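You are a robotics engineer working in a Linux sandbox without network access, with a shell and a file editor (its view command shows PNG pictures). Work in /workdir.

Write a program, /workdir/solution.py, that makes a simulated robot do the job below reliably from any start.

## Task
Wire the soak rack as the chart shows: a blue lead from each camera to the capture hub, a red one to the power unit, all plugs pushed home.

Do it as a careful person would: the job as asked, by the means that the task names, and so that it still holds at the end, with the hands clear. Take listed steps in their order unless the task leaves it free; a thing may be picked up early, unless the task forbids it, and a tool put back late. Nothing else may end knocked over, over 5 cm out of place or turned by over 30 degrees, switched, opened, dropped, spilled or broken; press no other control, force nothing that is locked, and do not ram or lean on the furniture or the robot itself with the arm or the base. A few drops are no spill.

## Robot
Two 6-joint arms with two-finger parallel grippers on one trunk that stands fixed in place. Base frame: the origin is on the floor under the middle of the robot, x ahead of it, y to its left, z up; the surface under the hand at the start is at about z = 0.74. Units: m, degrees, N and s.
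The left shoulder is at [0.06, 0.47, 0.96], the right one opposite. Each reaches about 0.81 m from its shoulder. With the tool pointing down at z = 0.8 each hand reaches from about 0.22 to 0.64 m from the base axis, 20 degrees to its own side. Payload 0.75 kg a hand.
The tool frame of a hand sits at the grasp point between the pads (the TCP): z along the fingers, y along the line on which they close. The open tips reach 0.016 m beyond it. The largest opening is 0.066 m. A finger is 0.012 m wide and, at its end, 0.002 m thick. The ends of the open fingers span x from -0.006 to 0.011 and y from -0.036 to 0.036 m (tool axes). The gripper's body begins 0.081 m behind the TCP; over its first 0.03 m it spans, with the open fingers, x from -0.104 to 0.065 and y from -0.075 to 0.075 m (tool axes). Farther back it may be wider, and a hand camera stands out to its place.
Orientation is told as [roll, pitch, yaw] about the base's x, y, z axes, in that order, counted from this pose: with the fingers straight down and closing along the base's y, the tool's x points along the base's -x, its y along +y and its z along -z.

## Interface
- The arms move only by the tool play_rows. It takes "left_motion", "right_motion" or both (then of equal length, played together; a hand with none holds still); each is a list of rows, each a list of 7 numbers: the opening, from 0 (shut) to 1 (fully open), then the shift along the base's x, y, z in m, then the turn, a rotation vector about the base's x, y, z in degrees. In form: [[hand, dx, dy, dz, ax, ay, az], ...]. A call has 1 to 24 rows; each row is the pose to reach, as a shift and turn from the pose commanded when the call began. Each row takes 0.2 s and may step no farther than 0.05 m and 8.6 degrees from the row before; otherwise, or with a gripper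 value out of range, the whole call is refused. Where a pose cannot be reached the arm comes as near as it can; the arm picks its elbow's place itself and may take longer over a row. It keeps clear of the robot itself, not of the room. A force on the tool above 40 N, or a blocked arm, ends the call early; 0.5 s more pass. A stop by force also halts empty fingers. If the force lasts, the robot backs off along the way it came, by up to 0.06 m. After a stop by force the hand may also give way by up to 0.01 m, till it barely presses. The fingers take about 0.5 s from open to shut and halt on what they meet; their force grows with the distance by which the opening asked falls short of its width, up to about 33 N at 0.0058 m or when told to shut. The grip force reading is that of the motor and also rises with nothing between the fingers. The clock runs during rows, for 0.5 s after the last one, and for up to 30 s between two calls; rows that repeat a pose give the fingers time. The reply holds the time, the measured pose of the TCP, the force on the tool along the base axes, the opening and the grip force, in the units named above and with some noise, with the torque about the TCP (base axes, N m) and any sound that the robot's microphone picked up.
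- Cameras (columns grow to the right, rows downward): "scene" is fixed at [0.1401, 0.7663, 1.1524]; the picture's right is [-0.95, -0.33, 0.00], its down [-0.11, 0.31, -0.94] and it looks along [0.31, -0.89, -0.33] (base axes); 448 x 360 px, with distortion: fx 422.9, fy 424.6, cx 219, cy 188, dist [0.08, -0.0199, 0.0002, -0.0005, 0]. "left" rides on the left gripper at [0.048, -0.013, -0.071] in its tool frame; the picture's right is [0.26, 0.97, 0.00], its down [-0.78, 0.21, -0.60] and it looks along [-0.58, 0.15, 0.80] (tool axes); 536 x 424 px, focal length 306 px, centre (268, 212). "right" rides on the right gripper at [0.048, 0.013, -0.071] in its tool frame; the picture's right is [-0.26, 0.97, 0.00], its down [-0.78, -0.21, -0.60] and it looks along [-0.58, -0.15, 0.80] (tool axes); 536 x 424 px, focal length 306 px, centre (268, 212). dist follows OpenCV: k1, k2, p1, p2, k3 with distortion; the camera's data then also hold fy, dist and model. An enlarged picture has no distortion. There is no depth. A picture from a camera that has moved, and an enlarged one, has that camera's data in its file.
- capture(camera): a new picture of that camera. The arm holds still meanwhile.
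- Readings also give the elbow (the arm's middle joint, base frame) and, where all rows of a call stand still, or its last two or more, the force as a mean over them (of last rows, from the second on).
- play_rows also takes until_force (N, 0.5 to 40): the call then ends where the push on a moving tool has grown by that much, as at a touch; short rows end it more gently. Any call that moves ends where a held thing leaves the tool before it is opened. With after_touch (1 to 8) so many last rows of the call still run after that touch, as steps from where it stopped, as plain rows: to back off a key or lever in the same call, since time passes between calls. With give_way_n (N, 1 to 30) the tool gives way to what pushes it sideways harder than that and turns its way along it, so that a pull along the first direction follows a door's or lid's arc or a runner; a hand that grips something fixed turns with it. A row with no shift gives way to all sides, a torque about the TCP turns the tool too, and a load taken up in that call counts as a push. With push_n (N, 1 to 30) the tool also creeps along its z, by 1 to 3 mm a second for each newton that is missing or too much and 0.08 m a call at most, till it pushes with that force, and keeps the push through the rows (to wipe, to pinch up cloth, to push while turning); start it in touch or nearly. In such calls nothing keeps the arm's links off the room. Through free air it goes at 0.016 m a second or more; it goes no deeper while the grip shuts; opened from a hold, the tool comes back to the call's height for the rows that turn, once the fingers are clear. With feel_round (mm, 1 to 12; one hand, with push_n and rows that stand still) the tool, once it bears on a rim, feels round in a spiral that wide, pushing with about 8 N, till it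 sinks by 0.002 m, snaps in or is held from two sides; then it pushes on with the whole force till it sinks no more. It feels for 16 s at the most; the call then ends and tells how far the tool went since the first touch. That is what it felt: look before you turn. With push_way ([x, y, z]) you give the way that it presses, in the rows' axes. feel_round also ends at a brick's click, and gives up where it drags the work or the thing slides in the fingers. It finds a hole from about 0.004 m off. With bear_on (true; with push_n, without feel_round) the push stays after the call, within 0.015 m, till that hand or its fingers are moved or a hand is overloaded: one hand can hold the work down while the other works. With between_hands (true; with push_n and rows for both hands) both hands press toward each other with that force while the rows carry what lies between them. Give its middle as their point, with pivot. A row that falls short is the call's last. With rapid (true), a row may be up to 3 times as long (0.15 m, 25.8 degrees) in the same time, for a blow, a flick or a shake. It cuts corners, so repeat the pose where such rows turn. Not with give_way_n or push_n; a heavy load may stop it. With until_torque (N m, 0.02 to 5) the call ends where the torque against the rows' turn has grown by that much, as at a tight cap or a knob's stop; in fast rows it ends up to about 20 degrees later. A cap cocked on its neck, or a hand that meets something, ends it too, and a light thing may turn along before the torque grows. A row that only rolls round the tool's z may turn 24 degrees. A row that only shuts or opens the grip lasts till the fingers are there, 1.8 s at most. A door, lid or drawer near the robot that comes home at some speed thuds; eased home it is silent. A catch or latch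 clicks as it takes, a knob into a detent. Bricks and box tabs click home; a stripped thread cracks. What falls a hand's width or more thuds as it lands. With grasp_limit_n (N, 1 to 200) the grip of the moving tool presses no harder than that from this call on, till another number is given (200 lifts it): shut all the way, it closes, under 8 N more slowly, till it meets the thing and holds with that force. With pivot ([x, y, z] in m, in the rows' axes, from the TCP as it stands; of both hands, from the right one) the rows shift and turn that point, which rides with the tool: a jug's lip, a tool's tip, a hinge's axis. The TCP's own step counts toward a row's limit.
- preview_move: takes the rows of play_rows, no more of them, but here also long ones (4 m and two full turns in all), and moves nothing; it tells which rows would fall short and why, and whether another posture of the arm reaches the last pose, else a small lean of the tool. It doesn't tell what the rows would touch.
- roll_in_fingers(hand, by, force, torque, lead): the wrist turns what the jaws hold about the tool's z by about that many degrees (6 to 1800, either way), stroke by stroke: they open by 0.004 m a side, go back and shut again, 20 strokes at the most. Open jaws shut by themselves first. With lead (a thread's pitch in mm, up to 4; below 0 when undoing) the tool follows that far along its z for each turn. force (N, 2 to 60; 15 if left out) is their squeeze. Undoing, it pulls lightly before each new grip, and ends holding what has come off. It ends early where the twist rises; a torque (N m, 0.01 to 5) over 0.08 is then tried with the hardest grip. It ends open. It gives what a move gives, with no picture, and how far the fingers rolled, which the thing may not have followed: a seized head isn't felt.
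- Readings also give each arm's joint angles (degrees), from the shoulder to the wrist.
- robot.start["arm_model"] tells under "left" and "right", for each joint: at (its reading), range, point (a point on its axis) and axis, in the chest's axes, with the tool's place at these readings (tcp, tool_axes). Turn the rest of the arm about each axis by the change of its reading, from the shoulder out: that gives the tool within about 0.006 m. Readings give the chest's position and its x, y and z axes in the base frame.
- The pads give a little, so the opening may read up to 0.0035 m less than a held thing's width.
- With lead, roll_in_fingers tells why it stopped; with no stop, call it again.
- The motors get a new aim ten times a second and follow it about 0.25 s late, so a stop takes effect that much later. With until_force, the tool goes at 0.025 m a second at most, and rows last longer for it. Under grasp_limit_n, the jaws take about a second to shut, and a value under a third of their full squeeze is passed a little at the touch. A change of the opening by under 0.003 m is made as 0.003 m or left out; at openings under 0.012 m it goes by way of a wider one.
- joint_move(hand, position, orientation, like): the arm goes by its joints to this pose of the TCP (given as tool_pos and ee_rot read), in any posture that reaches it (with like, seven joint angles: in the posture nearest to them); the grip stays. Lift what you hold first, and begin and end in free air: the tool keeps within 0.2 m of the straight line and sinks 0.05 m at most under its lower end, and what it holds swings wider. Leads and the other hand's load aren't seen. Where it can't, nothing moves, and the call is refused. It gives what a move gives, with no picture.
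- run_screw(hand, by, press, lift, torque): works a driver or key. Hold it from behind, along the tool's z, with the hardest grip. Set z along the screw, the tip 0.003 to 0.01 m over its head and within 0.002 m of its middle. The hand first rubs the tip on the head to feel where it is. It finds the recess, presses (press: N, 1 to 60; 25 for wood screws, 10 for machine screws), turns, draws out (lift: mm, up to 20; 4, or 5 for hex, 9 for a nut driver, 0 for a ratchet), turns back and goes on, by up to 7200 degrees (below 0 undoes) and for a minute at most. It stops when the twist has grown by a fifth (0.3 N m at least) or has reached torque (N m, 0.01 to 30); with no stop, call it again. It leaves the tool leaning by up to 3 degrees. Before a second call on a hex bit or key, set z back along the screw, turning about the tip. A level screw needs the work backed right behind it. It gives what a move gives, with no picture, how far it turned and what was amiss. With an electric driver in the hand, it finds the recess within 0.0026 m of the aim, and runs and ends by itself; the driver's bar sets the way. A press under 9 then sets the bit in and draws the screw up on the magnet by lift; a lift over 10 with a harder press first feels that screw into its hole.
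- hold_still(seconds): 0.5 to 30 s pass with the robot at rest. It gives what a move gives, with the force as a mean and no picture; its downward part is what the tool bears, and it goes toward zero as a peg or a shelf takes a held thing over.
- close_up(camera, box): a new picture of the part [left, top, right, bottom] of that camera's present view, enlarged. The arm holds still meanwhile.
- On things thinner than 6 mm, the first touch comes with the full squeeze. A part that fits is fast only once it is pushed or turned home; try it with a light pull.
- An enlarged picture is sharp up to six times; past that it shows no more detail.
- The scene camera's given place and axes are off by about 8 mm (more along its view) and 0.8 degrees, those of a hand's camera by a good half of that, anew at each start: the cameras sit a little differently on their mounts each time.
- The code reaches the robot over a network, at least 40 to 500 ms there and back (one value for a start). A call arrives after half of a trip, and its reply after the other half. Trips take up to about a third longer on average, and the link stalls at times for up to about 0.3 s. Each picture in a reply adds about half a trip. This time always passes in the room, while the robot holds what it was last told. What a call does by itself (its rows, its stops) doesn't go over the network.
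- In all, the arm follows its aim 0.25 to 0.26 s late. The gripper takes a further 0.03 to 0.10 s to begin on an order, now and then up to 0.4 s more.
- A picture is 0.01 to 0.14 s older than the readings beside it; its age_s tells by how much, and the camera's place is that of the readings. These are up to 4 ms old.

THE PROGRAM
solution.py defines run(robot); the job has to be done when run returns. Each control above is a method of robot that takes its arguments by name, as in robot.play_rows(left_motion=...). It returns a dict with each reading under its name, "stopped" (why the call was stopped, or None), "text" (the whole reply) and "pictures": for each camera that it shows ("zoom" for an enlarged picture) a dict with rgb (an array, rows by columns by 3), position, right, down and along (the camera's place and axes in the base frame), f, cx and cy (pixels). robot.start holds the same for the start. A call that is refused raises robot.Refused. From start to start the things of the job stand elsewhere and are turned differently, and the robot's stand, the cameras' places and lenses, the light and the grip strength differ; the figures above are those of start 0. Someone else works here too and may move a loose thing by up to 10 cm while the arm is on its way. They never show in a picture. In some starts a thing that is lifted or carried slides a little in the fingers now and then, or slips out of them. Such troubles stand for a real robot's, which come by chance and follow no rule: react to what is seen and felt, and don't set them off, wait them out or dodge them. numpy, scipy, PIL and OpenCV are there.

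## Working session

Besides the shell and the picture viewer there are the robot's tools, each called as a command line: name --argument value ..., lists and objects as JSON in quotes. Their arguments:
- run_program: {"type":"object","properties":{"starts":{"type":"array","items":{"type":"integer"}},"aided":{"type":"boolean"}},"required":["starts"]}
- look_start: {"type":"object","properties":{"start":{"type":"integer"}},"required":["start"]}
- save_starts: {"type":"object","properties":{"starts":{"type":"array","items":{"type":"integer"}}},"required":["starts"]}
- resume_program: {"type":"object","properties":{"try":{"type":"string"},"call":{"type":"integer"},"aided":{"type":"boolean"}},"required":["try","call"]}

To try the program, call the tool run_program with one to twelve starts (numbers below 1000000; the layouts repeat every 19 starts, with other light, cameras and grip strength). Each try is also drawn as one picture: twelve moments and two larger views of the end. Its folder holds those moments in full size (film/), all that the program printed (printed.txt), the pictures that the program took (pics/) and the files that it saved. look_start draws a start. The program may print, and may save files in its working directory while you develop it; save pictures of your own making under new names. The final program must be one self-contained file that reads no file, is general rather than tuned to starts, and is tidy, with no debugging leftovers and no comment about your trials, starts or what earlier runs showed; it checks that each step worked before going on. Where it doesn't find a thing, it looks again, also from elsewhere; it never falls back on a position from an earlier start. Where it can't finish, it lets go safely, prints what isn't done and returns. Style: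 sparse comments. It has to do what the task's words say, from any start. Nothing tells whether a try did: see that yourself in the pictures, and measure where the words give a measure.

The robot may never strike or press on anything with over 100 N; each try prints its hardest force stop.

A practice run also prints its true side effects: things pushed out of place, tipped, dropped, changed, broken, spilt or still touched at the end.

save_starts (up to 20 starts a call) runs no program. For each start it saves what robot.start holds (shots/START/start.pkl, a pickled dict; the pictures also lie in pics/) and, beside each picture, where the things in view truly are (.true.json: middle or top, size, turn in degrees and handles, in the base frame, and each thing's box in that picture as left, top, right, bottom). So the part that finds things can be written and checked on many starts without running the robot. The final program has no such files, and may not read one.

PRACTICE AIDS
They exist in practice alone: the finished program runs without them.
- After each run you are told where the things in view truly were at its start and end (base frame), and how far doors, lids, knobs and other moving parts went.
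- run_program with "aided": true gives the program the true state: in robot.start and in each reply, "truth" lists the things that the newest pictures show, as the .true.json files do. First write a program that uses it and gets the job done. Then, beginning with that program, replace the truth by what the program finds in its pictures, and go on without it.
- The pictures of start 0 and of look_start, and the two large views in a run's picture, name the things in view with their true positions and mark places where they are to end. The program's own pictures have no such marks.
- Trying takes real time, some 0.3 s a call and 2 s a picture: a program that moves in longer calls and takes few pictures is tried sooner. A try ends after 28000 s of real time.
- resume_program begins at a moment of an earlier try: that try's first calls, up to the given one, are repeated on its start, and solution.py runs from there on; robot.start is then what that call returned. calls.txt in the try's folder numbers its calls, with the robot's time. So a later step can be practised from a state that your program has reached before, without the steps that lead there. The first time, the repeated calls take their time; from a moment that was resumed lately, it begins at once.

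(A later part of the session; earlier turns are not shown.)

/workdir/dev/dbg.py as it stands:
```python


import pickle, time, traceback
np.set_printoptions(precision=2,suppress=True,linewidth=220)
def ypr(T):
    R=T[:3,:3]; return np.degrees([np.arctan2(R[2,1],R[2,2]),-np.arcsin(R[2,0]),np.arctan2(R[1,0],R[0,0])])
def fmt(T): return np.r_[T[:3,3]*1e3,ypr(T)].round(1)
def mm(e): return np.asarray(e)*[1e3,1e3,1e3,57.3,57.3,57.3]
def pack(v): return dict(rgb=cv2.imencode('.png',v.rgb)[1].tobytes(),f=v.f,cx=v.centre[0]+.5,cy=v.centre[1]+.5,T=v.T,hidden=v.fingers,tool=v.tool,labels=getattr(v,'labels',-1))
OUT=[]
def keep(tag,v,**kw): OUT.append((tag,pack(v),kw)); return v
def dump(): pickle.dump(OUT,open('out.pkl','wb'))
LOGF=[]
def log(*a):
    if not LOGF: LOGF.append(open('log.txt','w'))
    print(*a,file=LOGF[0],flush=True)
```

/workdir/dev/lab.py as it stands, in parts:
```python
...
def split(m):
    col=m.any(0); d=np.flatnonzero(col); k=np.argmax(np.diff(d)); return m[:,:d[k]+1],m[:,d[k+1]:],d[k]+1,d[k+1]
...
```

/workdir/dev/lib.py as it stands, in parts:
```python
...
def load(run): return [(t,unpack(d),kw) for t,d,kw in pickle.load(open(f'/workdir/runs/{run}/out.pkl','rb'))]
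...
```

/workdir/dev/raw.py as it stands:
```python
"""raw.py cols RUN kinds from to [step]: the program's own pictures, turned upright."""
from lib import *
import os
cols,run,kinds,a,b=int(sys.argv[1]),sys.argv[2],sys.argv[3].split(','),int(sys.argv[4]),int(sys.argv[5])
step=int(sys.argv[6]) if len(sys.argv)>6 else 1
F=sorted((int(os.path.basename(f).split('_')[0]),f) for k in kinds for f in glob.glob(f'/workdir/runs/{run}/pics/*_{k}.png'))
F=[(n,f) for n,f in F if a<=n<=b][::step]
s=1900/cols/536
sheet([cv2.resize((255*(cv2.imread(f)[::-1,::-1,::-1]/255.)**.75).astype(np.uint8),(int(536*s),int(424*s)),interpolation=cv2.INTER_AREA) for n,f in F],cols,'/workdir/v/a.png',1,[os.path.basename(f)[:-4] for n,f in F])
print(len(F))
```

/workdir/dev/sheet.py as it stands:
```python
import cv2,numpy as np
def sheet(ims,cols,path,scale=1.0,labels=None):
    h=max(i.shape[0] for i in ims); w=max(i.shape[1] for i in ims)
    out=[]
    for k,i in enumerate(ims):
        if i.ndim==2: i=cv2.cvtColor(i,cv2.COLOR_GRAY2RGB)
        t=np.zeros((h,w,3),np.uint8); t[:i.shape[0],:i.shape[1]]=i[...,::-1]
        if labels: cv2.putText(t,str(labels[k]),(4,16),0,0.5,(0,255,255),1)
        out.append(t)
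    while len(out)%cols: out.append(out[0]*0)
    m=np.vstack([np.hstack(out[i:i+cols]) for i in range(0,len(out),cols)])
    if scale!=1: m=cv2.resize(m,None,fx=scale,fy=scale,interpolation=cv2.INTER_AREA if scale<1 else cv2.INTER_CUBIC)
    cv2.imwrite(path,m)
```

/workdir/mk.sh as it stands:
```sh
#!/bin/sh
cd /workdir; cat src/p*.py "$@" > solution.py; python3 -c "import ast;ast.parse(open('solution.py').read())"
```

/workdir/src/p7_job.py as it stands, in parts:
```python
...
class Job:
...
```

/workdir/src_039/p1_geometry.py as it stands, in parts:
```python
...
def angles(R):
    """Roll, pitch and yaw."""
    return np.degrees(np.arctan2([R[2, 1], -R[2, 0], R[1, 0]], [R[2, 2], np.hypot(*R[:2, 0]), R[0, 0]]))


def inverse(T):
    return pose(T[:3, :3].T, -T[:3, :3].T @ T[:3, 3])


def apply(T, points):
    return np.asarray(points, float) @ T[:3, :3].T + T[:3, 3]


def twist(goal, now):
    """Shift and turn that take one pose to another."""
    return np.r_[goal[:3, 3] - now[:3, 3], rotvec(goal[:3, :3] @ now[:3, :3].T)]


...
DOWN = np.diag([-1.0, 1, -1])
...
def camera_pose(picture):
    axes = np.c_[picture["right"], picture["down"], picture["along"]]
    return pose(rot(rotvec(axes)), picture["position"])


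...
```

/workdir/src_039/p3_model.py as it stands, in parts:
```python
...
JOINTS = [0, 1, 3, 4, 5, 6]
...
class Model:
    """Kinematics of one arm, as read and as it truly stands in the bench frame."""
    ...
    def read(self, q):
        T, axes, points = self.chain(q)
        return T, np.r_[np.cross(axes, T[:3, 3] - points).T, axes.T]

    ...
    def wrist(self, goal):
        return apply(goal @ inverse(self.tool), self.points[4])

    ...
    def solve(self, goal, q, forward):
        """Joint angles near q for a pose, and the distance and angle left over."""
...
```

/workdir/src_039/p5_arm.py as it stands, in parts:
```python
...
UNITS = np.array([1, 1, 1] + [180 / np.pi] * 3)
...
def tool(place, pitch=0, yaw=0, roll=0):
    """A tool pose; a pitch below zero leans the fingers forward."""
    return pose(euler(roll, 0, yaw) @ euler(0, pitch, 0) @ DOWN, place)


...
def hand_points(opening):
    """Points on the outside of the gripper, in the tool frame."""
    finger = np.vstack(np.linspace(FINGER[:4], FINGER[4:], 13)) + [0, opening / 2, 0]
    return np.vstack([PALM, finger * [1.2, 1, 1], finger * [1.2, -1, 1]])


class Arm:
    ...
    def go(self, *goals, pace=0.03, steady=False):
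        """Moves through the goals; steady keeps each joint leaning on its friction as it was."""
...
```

View /workdir/v/a.png

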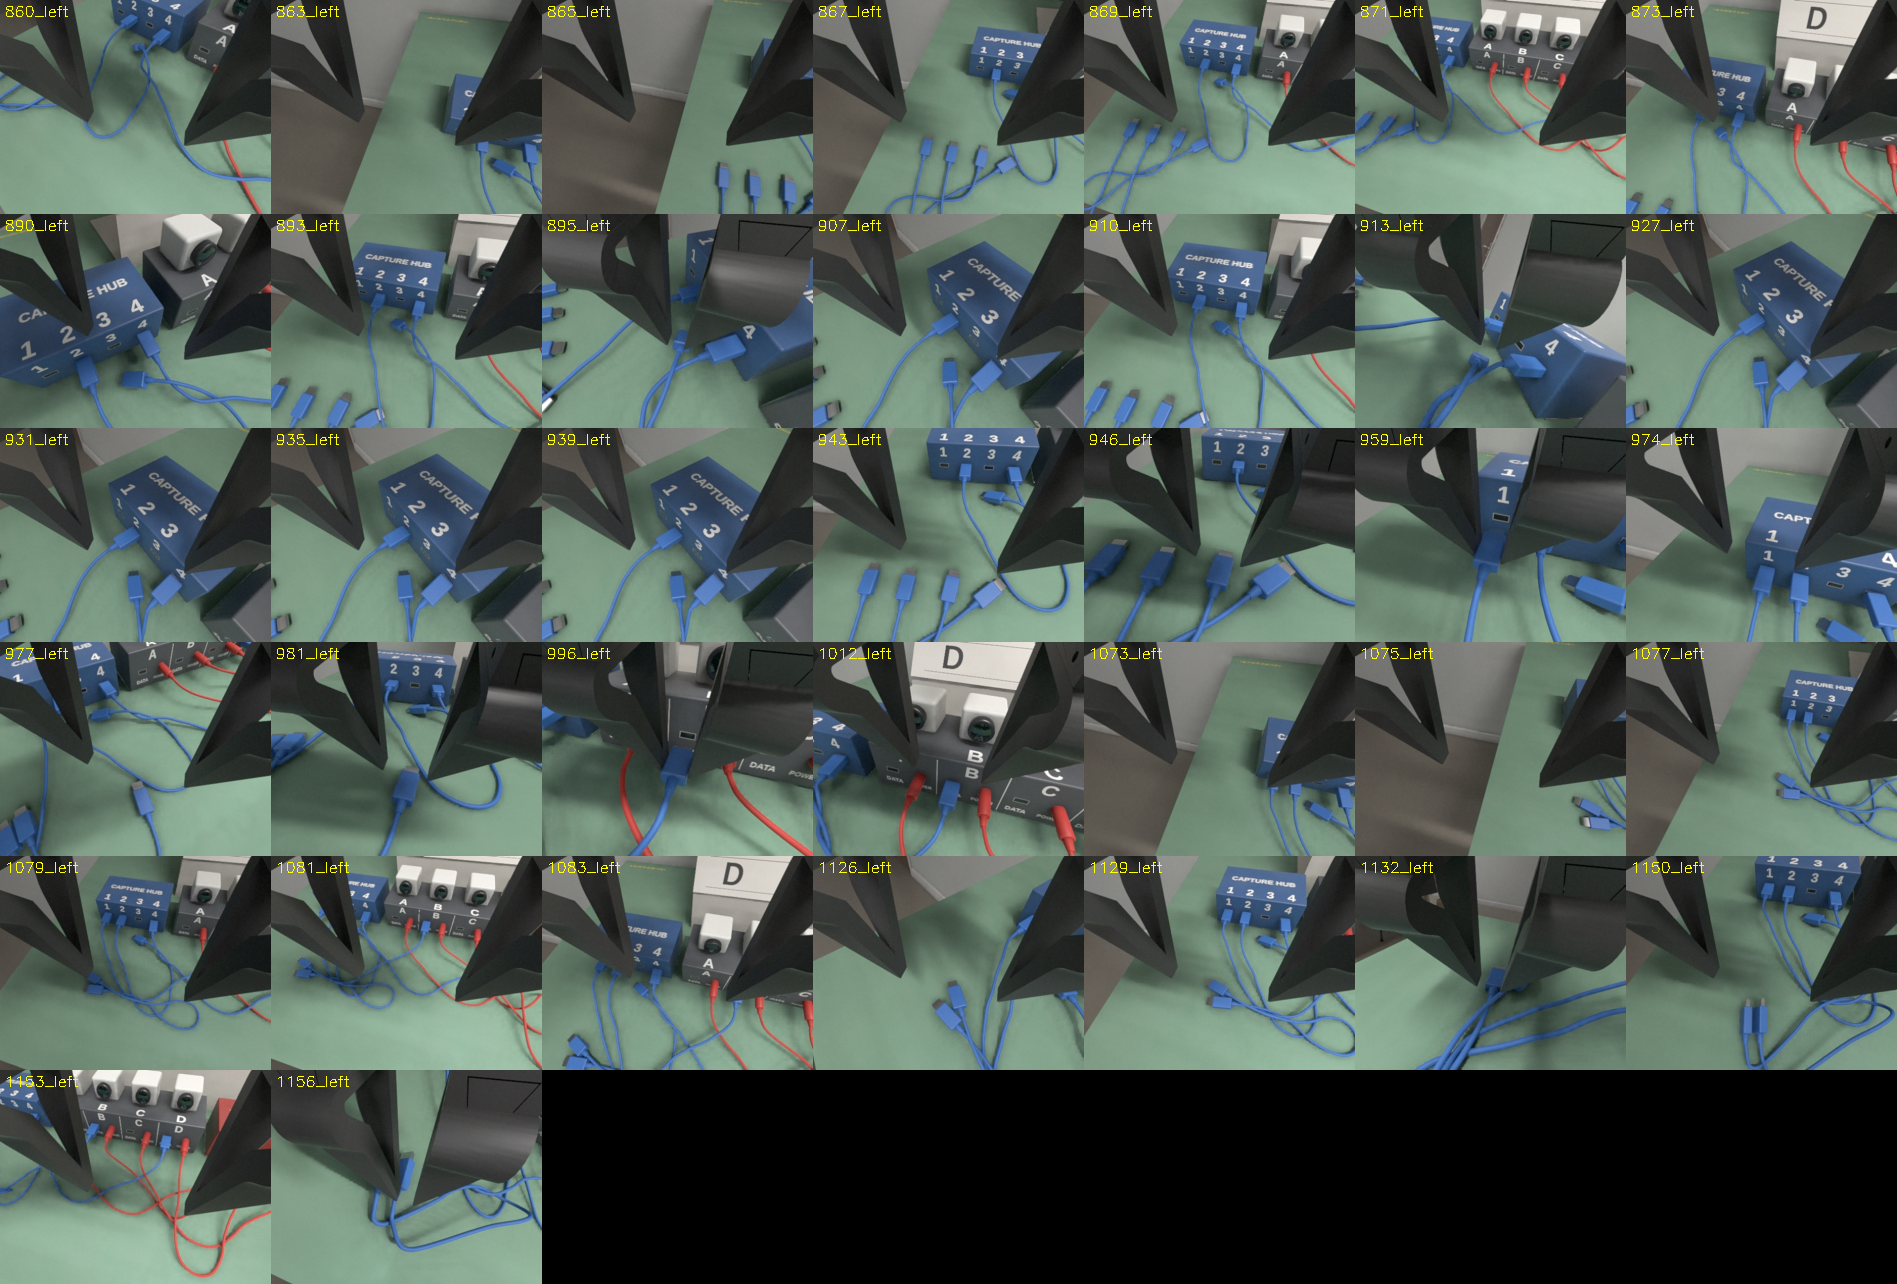

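```bash
cd /workdir/dev; python3 raw.py 4 041_start232 zoom 885 935; cp ../v/a.png ../v/b.png; python3 raw.py 7 041_start232 left 560 860
```

```text
6
19
```

View /workdir/v/b.png

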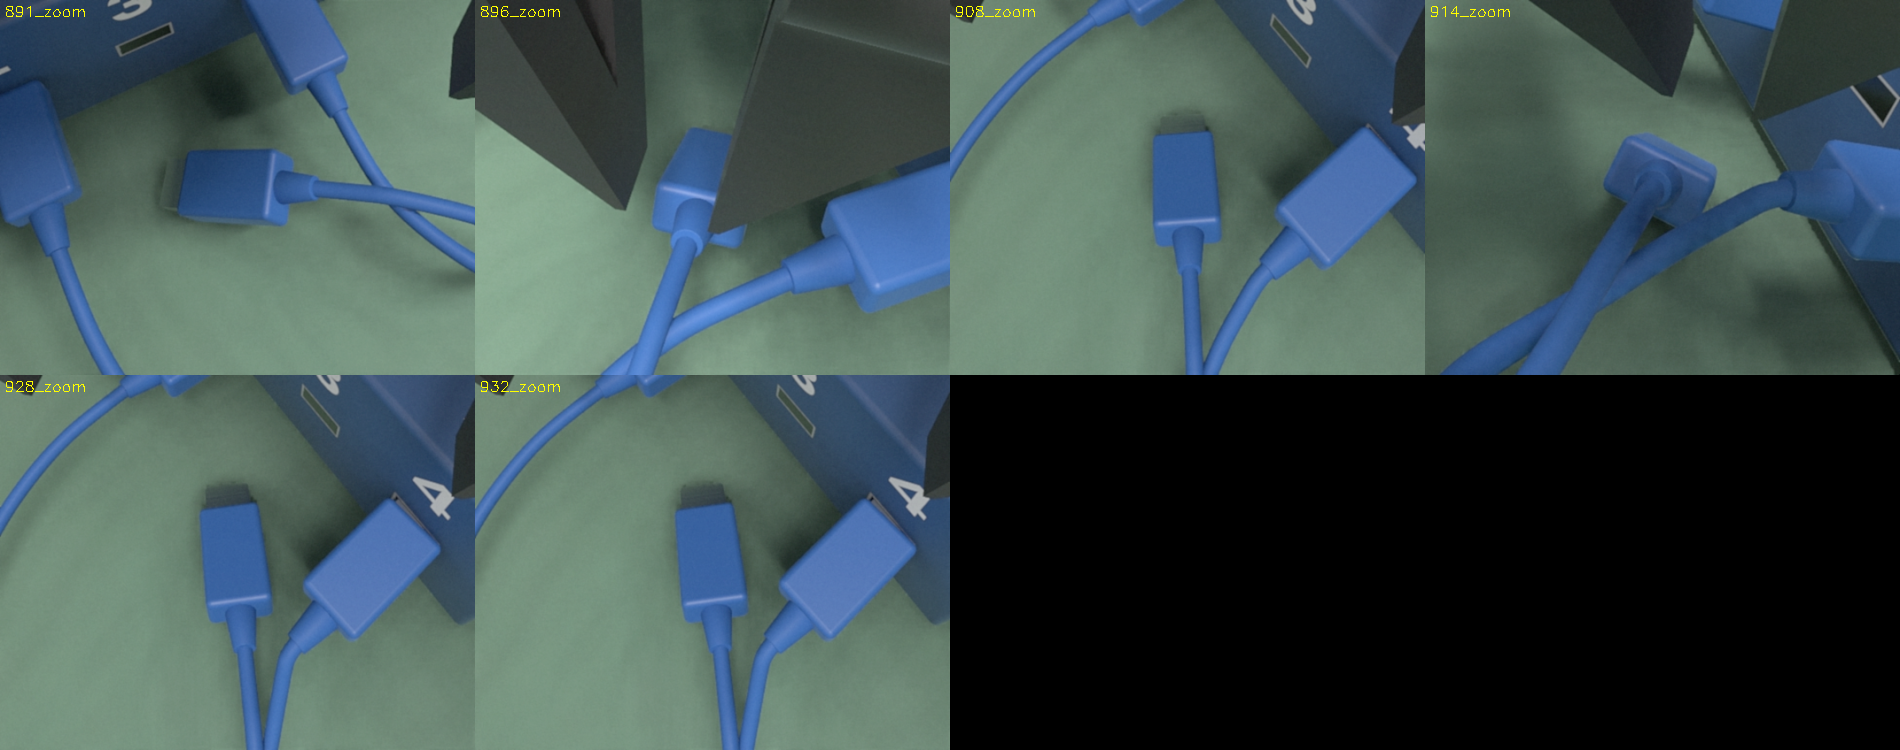

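View /workdir/v/a.png

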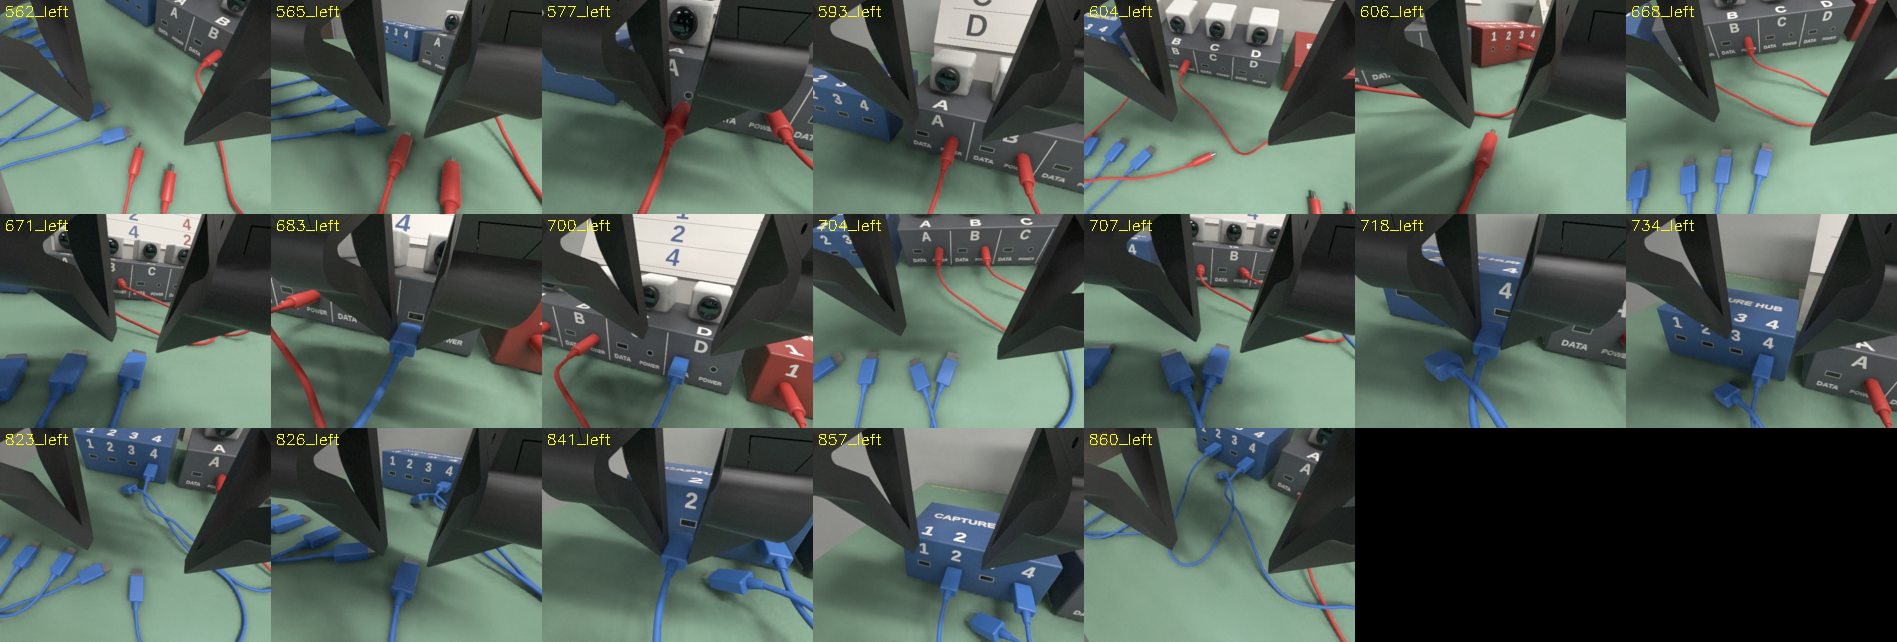

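```bash
cd /workdir/dev; grep -n "joint_move" ../runs/041_start222/calls.txt | tr '\n' ';'; echo; ls ../runs/041_start222/pics | grep png | sort -n | awk -F_ '$1>=760 && $1<1262' | tr '\n' ' ' | sed 's/.png//g'
```

```text
2:2 4.3 s joint_move;4:4 8.5 s joint_move;700:700 1366.9 s joint_move;708:708 1442.0 s joint_move;1139:1139 2122.9 s joint_move;1245:1245 2369.8 s joint_move;1310:1310 2503.2 s joint_move;
761_left 762_zoom 765_left 771_right 772_zoom 774_right 775_zoom 786_right 787_zoom 803_right 804_zoom 806_right 807_zoom 810_right 811_zoom 823_right 824_zoom 839_right 840_zoom 843_right 844_zoom 846_right 847_zoom 859_right 860_zoom 863_right 864_zoom 879_right 880_zoom 882_right 883_zoom 885_right 886_zoom 900_right 901_zoom 917_right 918_zoom 921_left 922_zoom 924_left 925_zoom 937_left 938_zoom 953_left 954_zoom 956_left 957_zoom 959_left 960_zoom 974_left 975_zoom 989_left 990_zoom 993_right 994_zoom 996_right 997_zoom 1010_right 1011_zoom 1025_right 1026_zoom 1029_right 1030_zoom 1032_right 1033_zoom 1046_right 1047_zoom 1062_right 1063_zoom 1066_left 1067_zoom 1069_left 1070_zoom 1082_left 1083_zoom 1098_left 1099_zoom 1101_left 1102_zoom 1104_left 1105_zoom 1117_left 1118_zoom 1134_left 1135_zoom 1137_left 1138_zoom 1140_left 1141_zoom 1143_left 1144_zoom 1146_left 1147_zoom 1149_left 1150_zoom 1152_left 1153_zoom 1155_left 1156_zoom 1158_left 1159_zoom 1162_right 1163_zoom 1165_right 1166_zoom 1168_right 1169_zoom 1171_right 1172_zoom 1175_right 1176_zoom 1178_right 1179_zoom 1181_right 1182_zoom 1185_left 1186_zoom 1188_left 1191_left 1192_zoom 1207_left 1208_zoom 1211_left 1213_left 1215_left 1217_left 1219_left 1221_left 1224_right 1226_right 1228_right 1230_right 1232_right 1234_right 1236_right 1238_right 1240_right 1242_right 1244_right 1246_right 1249_left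 1251_left 1253_left 1255_left 1257_left 1259_left 
```

View /workdir/runs/041_start222/film.png

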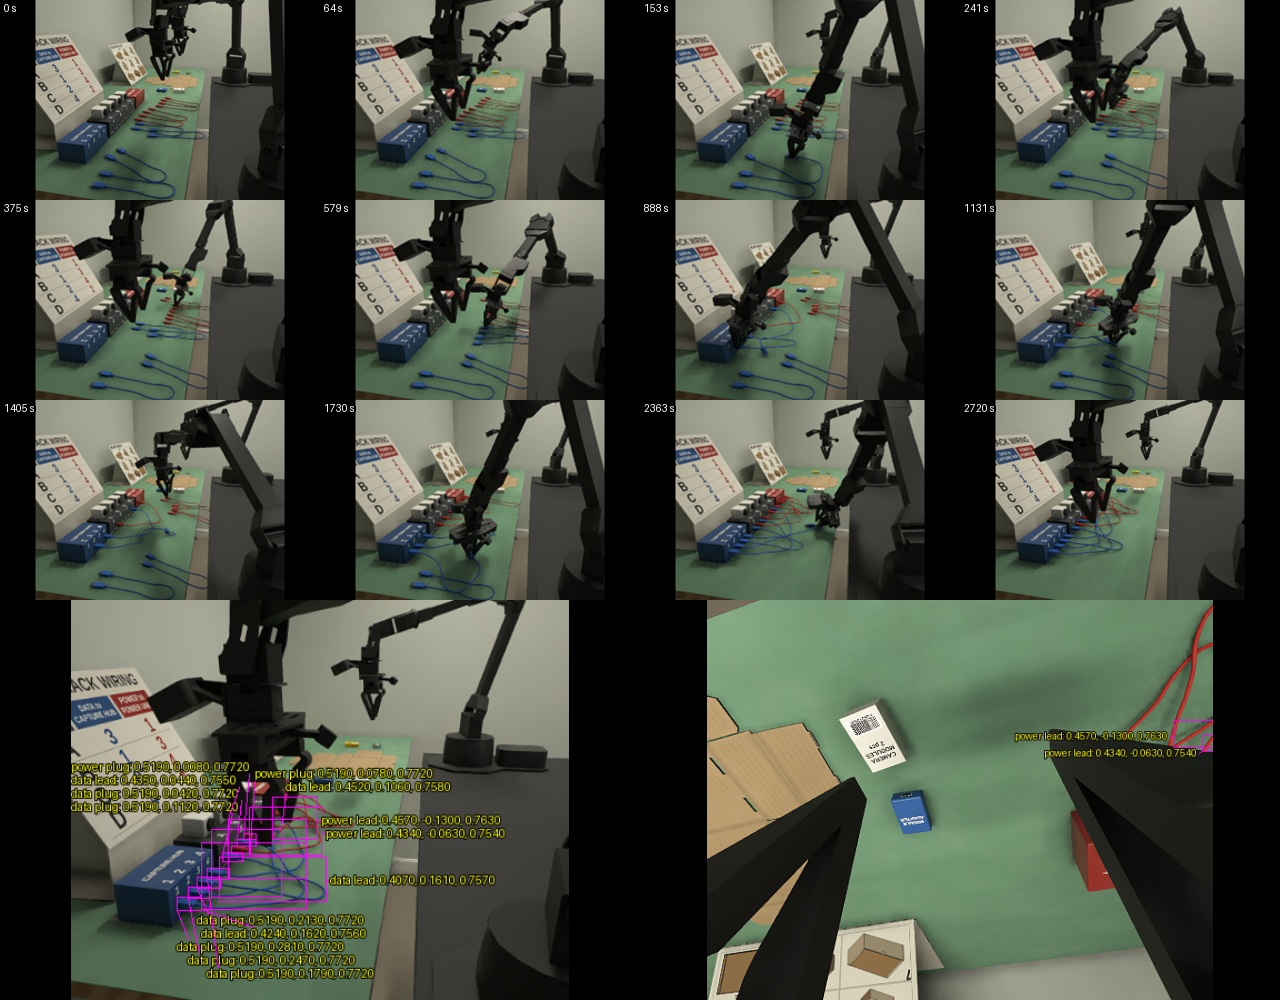

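```bash
cd /workdir/dev; cat > poses.py <<'E'
from lib import *
import os,json
run,a,b=sys.argv[1],int(sys.argv[2]),int(sys.argv[3])
st=pickle.load(open('/workdir/shots/209/start.pkl','rb'))
M={s:Model(st,s) for s in ('left','right')}
for n,s,f in sorted((int(os.path.basename(f).split('_')[0]),k,f) for k in M for f in glob.glob(f'/workdir/runs/{run}/pics/*_{k}.json')):
    if a<=n<=b:
        T=camera_pose(json.load(open(f)))@inverse(M[s].mount); q=np.radians(st[f'{s}_joint angles'])[JOINTS]
        for _ in range(3): q,e=M[s].solve(T,q,M[s].read)
        print(n,s,T[:3,3].round(3).tolist(),angles(T[:3,:3]@DOWN).round(),np.degrees(q).round())
E
python3 poses.py 041_start222 660 770; python3 poses.py 041_start222 1185 1210;  python3 poses.py 041_start222 1260 1350;  sed -n '665,722p' ../runs/041_start222/calls.txt | tr '\n' ';'; python3 raw.py 6 041_start222 left 660 770
```

```text
667 left [0.368, 0.103, 0.844] [  0.   3. -39.] [50. 34. 81.  1. 67. 10.]
670 left [0.342, 0.027, 0.895] [-2.  4.  1.] [56. 39. 63.  5. 79. 56.]
672 left [0.349, 0.15, 0.784] [ -1. -21. -33.] [ 50.  24. 118. -19.  17.  34.]
691 right [0.345, 0.036, 0.849] [1. 6. 2.] [59. 59. 34.  6. 89. 57.]
694 right [0.466, -0.37, 0.929] [0. 6. 2.] [13. 19. 90.  2. 77. 11.]
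696 right [0.354, -0.427, 0.927] [0. 6. 2.] [  8.  -2. 119.   1.  69.   5.]
698 right [0.335, -0.31, 0.929] [1. 6. 1.] [ 28.   1. 115.   4.  69.  25.]
700 right [0.334, -0.177, 0.931] [1. 6. 1.] [45. 15. 96.  5. 73. 42.]
702 right [0.334, -0.05, 0.934] [1. 6. 2.] [55. 33. 66.  6. 84. 52.]
704 right [0.465, -0.139, 0.932] [1. 6. 2.] [38. 40. 54.  4. 90. 36.]
707 left [0.461, 0.348, 0.93] [-1.  3.  1.] [16. 17. 92.  2. 74. 17.]
709 left [0.351, 0.409, 0.925] [0. 4. 0.] [ 11.  -3. 120.   1.  66.  11.]
712 left [0.328, 0.287, 0.929] [-1.  4.  1.] [ 33.   1. 115.   3.  67.  32.]
714 left [0.329, 0.155, 0.929] [-2.  4.  1.] [47. 16. 95.  5. 71. 47.]
716 left [0.326, 0.022, 0.93] [-2.  4.  1.] [57. 36. 61.  5. 83. 58.]
718 left [0.456, 0.112, 0.932] [-2.  4.  0.] [41. 41. 53.  4. 88. 41.]
722 right [0.347, 0.125, 0.838] [ -0. -30.  28.] [ 70.  59.  40. -23.  59.  50.]
727 left [0.341, 0.029, 0.897] [-2.  4.  1.] [56. 38. 64.  5. 78. 56.]
729 left [0.381, 0.143, 0.789] [ -1. -22. -27.] [ 48.  27. 112. -18.  21.  36.]
750 right [0.345, 0.036, 0.849] [1. 6. 1.] [59. 59. 34.  6. 89. 57.]
756 left [0.342, -0.019, 0.897] [-2.  4.  1.] [58. 49. 45.  5. 87. 59.]
761 left [0.336, 0.026, 0.847] [ -0.   3. -40.] [58. 43. 65.  2. 75. 17.]
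765 left [0.34, -0.017, 0.894] [-2.  4.  1.] [58. 49. 45.  5. 87. 59.]
1185 left [0.339, 0.028, 0.85] [ -1.   3. -39.] [57. 42. 66.  2. 74. 17.]
1188 left [0.343, -0.017, 0.897] [-2.  4.  1.] [58. 48. 45.  5. 87. 59.]
1191 left [0.3, 0.061, 0.783] [ 37. -17. -79.] [ 74.  35. 108. -68.  39.  57.]
1207 left [0.34, 0.029, 0.848] [ -0.   3. -40.] [57. 43. 65.  1. 75. 17.]
1262 left [0.34, 0.046, 0.844] [-2.  6. 41.] [54. 36. 78.  6. 63. 92.]
1265 left [0.461, 0.347, 0.927] [-0.  3.  0.] [16. 18. 92.  1. 73. 16.]
1267 left [0.35, 0.408, 0.926] [-0.  4.  0.] [ 11.  -3. 120.   1.  66.  11.]
1269 left [0.329, 0.288, 0.929] [-1.  4.  1.] [ 32.   1. 115.   3.  67.  32.]
1271 left [0.328, 0.154, 0.93] [-1.  4.  1.] [48. 16. 95.  4. 71. 48.]
1273 left [0.326, 0.022, 0.931] [-2.  4.  1.] [58. 36. 61.  5. 83. 58.]
1275 left [0.458, 0.113, 0.928] [-1.  4.  1.] [41. 41. 53.  4. 88. 41.]
1279 right [0.464, -0.37, 0.931] [1. 6. 1.] [13. 18. 90.  2. 77. 11.]
1281 right [0.354, -0.431, 0.927] [1. 6. 2.] [  7.  -2. 119.   1.  69.   5.]
1283 right [0.333, -0.31, 0.93] [1. 6. 1.] [ 28.   1. 115.   4.  69.  26.]
1285 right [0.335, -0.179, 0.93] [1. 6. 2.] [44. 14. 97.  5. 73. 41.]
1287 right [0.334, -0.047, 0.932] [1. 6. 2.] [55. 34. 65.  6. 84. 53.]
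1289 right [0.463, -0.138, 0.933] [1. 6. 2.] [38. 40. 55.  4. 90. 36.]
1292 left [0.361, 0.086, 0.845] [-2.  4.  1.] [50. 35. 81.  5. 66. 49.]
1295 left [0.342, -0.018, 0.897] [-2.  4.  1.] [58. 49. 44.  5. 87. 59.]
1297 left [0.314, 0.098, 0.783] [ 37. -17. -51.] [ 72.  38. 100. -52.  55.  64.]
1319 right [0.343, -0.003, 0.848] [ 1.  6. 26.] [57. 50. 53.  4. 82. 30.]
1322 right [0.465, -0.368, 0.928] [0. 6. 2.] [13. 19. 90.  2. 77. 11.]
1324 right [0.355, -0.427, 0.928] [0. 6. 2.] [  8.  -2. 118.   1.  69.   5.]
1326 right [0.333, -0.309, 0.929] [1. 6. 1.] [ 28.   1. 115.   4.  69.  26.]
1328 right [0.336, -0.178, 0.932] [1. 6. 1.] [44. 15. 96.  5. 73. 41.]
1330 right [0.335, -0.049, 0.932] [1. 6. 2.] [55. 34. 65.  6. 85. 52.]
1332 right [0.462, -0.139, 0.933] [1. 6. 2.] [38. 39. 55.  4. 90. 36.]
1335 left [0.461, 0.347, 0.929] [-1.  3.  1.] [16. 17. 92.  2. 73. 17.]
1337 left [0.35, 0.408, 0.926] [-0.  4.  0.] [ 11.  -3. 120.   1.  67.  11.]
1339 left [0.328, 0.286, 0.929] [-1.  4.  1.] [ 33.   1. 115.   3.  67.  32.]
1341 left [0.327, 0.155, 0.929] [-2.  4.  1.] [48. 15. 95.  4. 71. 47.]
1343 left [0.327, 0.021, 0.931] [-2.  4.  1.] [57. 36. 61.  5. 83. 58.]
1345 left [0.456, 0.113, 0.931] [-2.  4.  0.] [41. 40. 54.  4. 88. 41.]
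1348 right [0.326, 0.043, 0.85] [ 1. -0.  7.] [62. 54. 43.  1. 82. 55.]
665 1214.1 s capture;666 1214.8 s close_up;667 1230.0 s play_rows;668 1231.2 s play_rows;669 1235.7 s play_rows;670 1235.8 s capture;671 1248.5 s play_rows;672 1248.6 s capture;673 1248.9 s close_up;674 1250.4 s play_rows;675 1251.6 s play_rows;676 1253.6 s play_rows;677 1254.8 s play_rows;678 1256.0 s play_rows;679 1257.5 s play_rows;680 1258.9 s play_rows;681 1260.9 s play_rows;682 1266.2 s play_rows;683 1268.5 s play_rows;684 1269.7 s play_rows;685 1270.9 s play_rows;686 1272.3 s play_rows;687 1274.6 s play_rows;688 1276.6 s play_rows;689 1281.4 s play_rows;690 1286.8 s play_rows;691 1287.7 s play_rows;692 1287.8 s capture;693 1288.1 s close_up;694 1323.7 s play_rows;695 1324.5 s play_rows;696 1329.5 s play_rows;697 1329.6 s capture;698 1364.6 s play_rows;699 1366.1 s play_rows;700 1366.9 s joint_move;701 1370.9 s play_rows;702 1371.0 s capture;703 1371.5 s close_up;704 1404.7 s play_rows;705 1404.8 s capture;706 1439.7 s play_rows;707 1441.2 s play_rows;708 1442.0 s joint_move;709 1447.3 s play_rows;710 1450.7 s play_rows;711 1450.8 s capture;712 1451.4 s close_up;713 1455.0 s play_rows;714 1455.1 s capture;715 1455.3 s close_up;716 1456.8 s play_rows;717 1459.0 s play_rows;718 1460.2 s play_rows;719 1461.7 s play_rows;720 1462.9 s play_rows;721 1465.3 s play_rows;722 1469.8 s play_rows;14
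```

View /workdir/v/a.png

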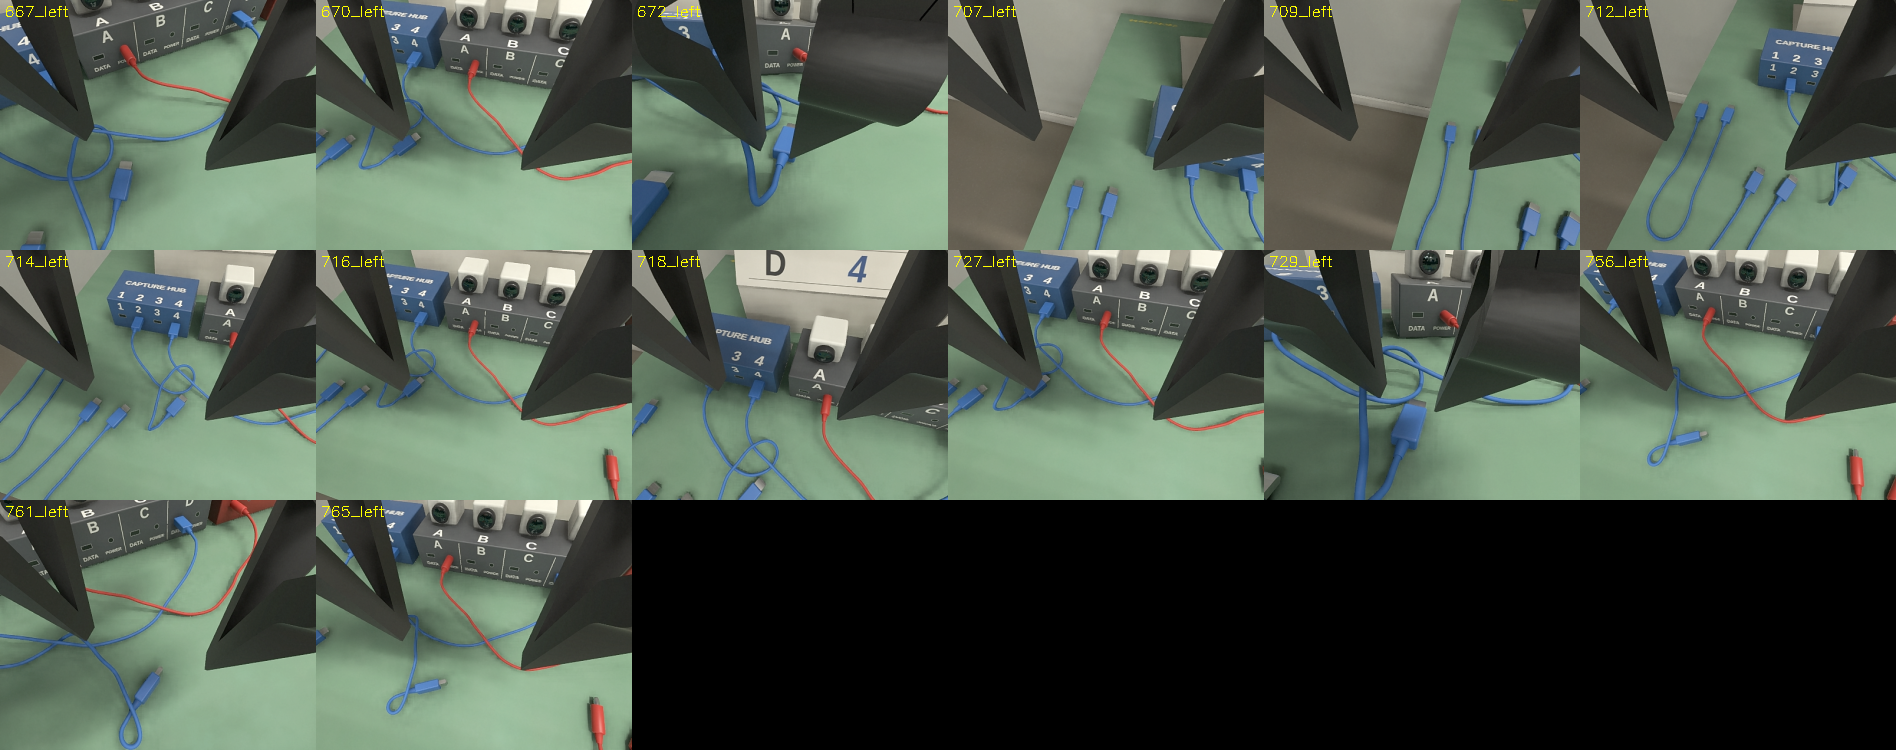

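```bash
cd /workdir; ls dev | tr '\n' ' '; cat > dev/scan.py <<'E'

def run(robot):
    job=Job(robot); rng=np.random.default_rng(1); R=[]
    for arm in job.arms:
        arm.go(tool([0.32,0.42*arm.sign,0.98]))
    for arm in job.arms:
        arm.go(tool([0.36,0.15*arm.sign,0.92]))
        first=arm.model.read(arm.aim)[0]; n=0; seen=set()
        while n<450:
            G=tool([rng.uniform(.26,.42),arm.sign*rng.uniform(-.12,.35),rng.uniform(.755,.88)],rng.uniform(-45,25),rng.uniform(-170,170),rng.uniform(-40,40))
            q,e=arm.model.solve(G,arm.rest,arm.model.read); d=np.degrees(q)
            room=np.degrees(np.abs(arm.model.limits-q[:,None])).min()
            pts=np.vstack([apply(G,hand_points(.028)),arm.model.wrist(G)])
            if e>1e-4 or min(room,(d[2]-20)/2,d[4]*np.cos(q[3]))<3 or not 0.11<pts[:,0].min()<0.24: continue
            rows=[[0.4,*(twist(arm.model.read(arm.aim+(q-arm.aim)*s)[0],first)*UNITS).tolist()] for s in np.linspace(0,1,9)[1:]]
            try: t=robot.preview_move(**{f'{arm.side}_motion':rows})['text']
            except robot.Refused as x: t='refused '+str(x)
            n+=1; R.append((arm.side,G,q,t))
        arm.go(tool([0.32,0.42*arm.sign,0.98]))
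    pickle.dump((R,{k:v for k,v in robot.start.items()}),open('scan.pkl','wb'))
E
./mk.sh dev/dbg.py dev/scan.py
```

```text
all.pkl all2.pkl ba0.pkl ba0.py bad.py base0.py c1.py c2.py c3.py cast.py cov.py cr.py dbg.py e1.py e2.py e3.py e4.py e5.py e6.py e7.py endmos.py exp1.py exp2.py exp3.py exp4.py exp4_head.py exp5.py exp6.py flat.py fr.pkl fr0.py fr1.py geo.py kin0.py lab.py lib.py m1.py m2.py m3.py mates.py mkres.py mksten.py mos.py mos2.py poses.py pushes.py pushes2.py raw.py replay.py res_head.py sheet.py show.py split.py stats.py sten0.pkl sten0.py t1.pkl t1.py t10.py t11.py t12.py t13.py t2.py t20.py t21.py t3.py t30.py t31.py t32.py t33.py t34.py t35.py t36.py t37.py t38.py t39.py t4.py t40.py t41.py t42.py t43.py t44.py t45.py t46.py t47.py t48.py t49.py t5.py t50.py t51.py t52.py t53.py t54.py t55.py t6.py t7.py t8.py t9.py tex0.py x1.py 
```

run_program --starts '[222]'

```text
start 222: the program ran to its end; ended at 139 s after 908 calls; force stops 0; side effects: none; picture: runs/042_start222/film.png
truly, at the start (base frame, m): data lead middle [0.336, 0.365, 0.742]; data plug middle [0.449, 0.388, 0.745], turned -87.0 degrees; data plug middle [0.451, 0.34, 0.745], turned -93.0 degrees; data lead middle [0.363, 0.289, 0.742]; data plug middle [0.474, 0.26, 0.745], turned -115.0 degrees; data plug middle [0.456, 0.216, 0.745], turned -117.0 degrees; data lead middle [0.273, 0.048, 0.742]; data plug middle [0.382, 0.089, 0.745], turned -82.0 degrees; data plug middle [0.389, 0.041, 0.745], turned -82.0 degrees; data lead middle [0.349, 0.026, 0.743]; data plug middle [0.461, 0.044, 0.745], turned -92.0 degrees; data plug middle [0.46, -0.004, 0.745], turned -92.0 degrees; power lead middle [0.364, -0.051, 0.742]; power plug middle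 [0.48, -0.042, 0.746], turned -98.0 degrees; power plug middle [0.474, -0.09, 0.746], turned -98.0 degrees; power lead middle [0.355, -0.125, 0.742]
truly, at the end (base frame, m): data lead middle [0.336, 0.365, 0.742]; data plug middle [0.449, 0.388, 0.745], turned -87.0 degrees; data plug middle [0.451, 0.34, 0.745], turned -93.0 degrees; data lead middle [0.363, 0.289, 0.742]; data plug middle [0.474, 0.26, 0.745], turned -115.0 degrees; data plug middle [0.456, 0.216, 0.745], turned -117.0 degrees; data lead middle [0.273, 0.048, 0.742]; data plug middle [0.382, 0.089, 0.745], turned -82.0 degrees; data plug middle [0.389, 0.041, 0.745], turned -82.0 degrees; data lead middle [0.349, 0.026, 0.743]; data plug middle [0.461, 0.044, 0.745], turned -92.0 degrees; data plug middle [0.46, -0.004, 0.745], turned -92.0 degrees; power lead middle [0.364, -0.051, 0.742]; power plug middle [0.48, -0.042, 0.746], turned -98.0 degrees; power plug middle [0.474, -0.09, 0.746], turned -98.0 degrees; power lead middle [0.355, -0.125, 0.742]
```

```bash
cd /workdir; cp solution_039.py solution.py; cd dev; cat mkres.py res_head.py | head -70; cat > t56.py <<'E'
from lib import *
import re,collections
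R,st=pickle.load(open('/workdir/runs/042_start222/scan.pkl','rb'))
c=collections.Counter(re.sub(r'-?\d+(\.\d+)?','N',t)[:260] for *_,t in R)
for k,v in c.most_common(12): print(v,repr(k))
E
python3 t56.py
```

```text
import sys,pickle
n=sys.argv[1]
st=pickle.load(open(f'/workdir/shots/{n}/start.pkl','rb'))
S={k:st[k] for k in ('arm_model','chest position')}
import json
open('/workdir/dev/res_head.py','w').write('START='+repr(json.loads(json.dumps(S,default=lambda a:a.tolist())))+'''
def setup(robot):
    robot.start.update(START)
    robot.start['pictures']={s:robot.capture(camera=s)['pictures'][s] for s in ('left','right')}
    job=Job(robot)
    for arm in job.arms: job.park(arm)
    for arm in job.arms: job.calibrate(arm)
    ports={'blue':dict(zip('ABCD',(3,1,2,4))),'red':dict(zip('ABCD',(1,3,4,2)))}
    for c in SIZES:
        for cam in 'ABCD':
            a,b=[Plug(c,None) for _ in 'ab']; a.mate,b.mate=b,a
            for p,y,n in ((a,bay_y(cam,c),'camera '+cam),(b,port_y(c,ports[c][cam]),'port %d'%ports[c][cam])):
                p.T=p.socket=pose(None,[0,y,SOCKET_Z]); p.seated=True; p.name=c+' '+n
            job.plugs+=[a,b]
    return job
''')
START={'arm_model': {'left': {'at': [60.79, 18.64, 0.0, 63.2, 0.14, 99.04, 60.45], 'range': [[-175.0, 175.0], [-104.0, 70.0], [0.0, 0.0], [2.0, 178.0], [-175.0, 175.0], [-105.0, 126.0], [-175.0, 175.0]], 'point': [[0.06, 0.47, -0.0481], [0.06, 0.47, 0.0], [0.06, 0.47, 0.0], [0.1343, 0.337, 0.2652], [0.231, 0.1642, 0.2936], [0.2793, 0.0778, 0.3078], [0.2783, 0.0791, 0.2031]], 'axis': [[0.0, 0.0, -1.0], [0.8728, 0.488, 0.0], [0.0, 0.0, 0.0], [0.8728, 0.488, 0.0], [-0.4831, 0.864, -0.1419], [0.873, 0.4877, -0.0024], [0.0096, -0.0123, 0.9999]], 'slides': [False, False, False, False, False, False, False], 'tcp': [0.2774, 0.0803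, 0.1081], 'tool_axes': [[-0.9999, 0.0054, 0.0088], [0.0055, 0.9999, 0.0122], [-0.0088, 0.0123, -0.9999]]}, 'right': {'at': [60.41, 14.56, 0.0, 68.35, 0.21, 97.9, 60.13], 'range': [[-175.0, 175.0], [-104.0, 70.0], [0.0, 0.0], [2.0, 178.0], [-175.0, 175.0], [-105.0, 126.0], [-175.0, 175.0]], 'point': [[0.06, -0.47, -0.048], [0.06, -0.47, 0.0], [0.06, -0.47, 0.0], [0.1257, -0.3543, 0.2754], [0.2237, -0.1817, 0.3001], [0.2727, -0.0954, 0.3124], [0.2717, -0.0965, 0.2077]], 'axis': [[0.0, 0.0, 1.0], [-0.8696, 0.4938, 0.0], [0.0, 0.0, 0.0], [-0.8696, 0.4938, 0.0], [0.49, 0.8629, 0.1234], [-0.8698, 0.4934, 0.0036], [-0.0102, -0.0106, -0.9999]], 'slides': [False, False, False, False, False, False, False], 'tcp': [0.2708, -0.0975, 0.1127], 'tool_axes': [[-0.9999, -0.0046, 0.0094], [-0.0047, 0.9999, -0.0105], [-0.0094, -0.0106, -0.9999]]}}, 'chest position': [-0.0, 0.0, 0.96]}
def setup(robot):
    robot.start.update(START)
    robot.start['pictures']={s:robot.capture(camera=s)['pictures'][s] for s in ('left','right')}
    job=Job(robot)
    for arm in job.arms: job.park(arm)
    for arm in job.arms: job.calibrate(arm)
    ports={'blue':dict(zip('ABCD',(3,1,2,4))),'red':dict(zip('ABCD',(1,3,4,2)))}
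    for c in SIZES:
        for cam in 'ABCD':
            a,b=[Plug(c,None) for _ in 'ab']; a.mate,b.mate=b,a
            for p,y,n in ((a,bay_y(cam,c),'camera '+cam),(b,port_y(c,ports[c][cam]),'port %d'%ports[c][cam])):
                p.T=p.socket=pose(None,[0,y,SOCKET_Z]); p.seated=True; p.name=c+' '+n
            job.plugs+=[a,b]
    return job
881 'every row is in reach'
9 "left hand would fall short: row N (row N: the arm would meet the robot's body; short by N m and N degrees; no clear posture reaches the last pose from here; it does with the tool turned by [N, N, N] degrees about the base axes)"
9 "right hand would fall short: row N (row N: the arm would meet the robot's body; short by N m and N degrees; no clear posture reaches the last pose from here; it does with the tool turned by [N, N, N] degrees about the base axes)"
1 "left hand would fall short: row N (row N: the arm would meet the robot's body; short by N m and N degrees; another posture of the arm reaches the last pose)"
```

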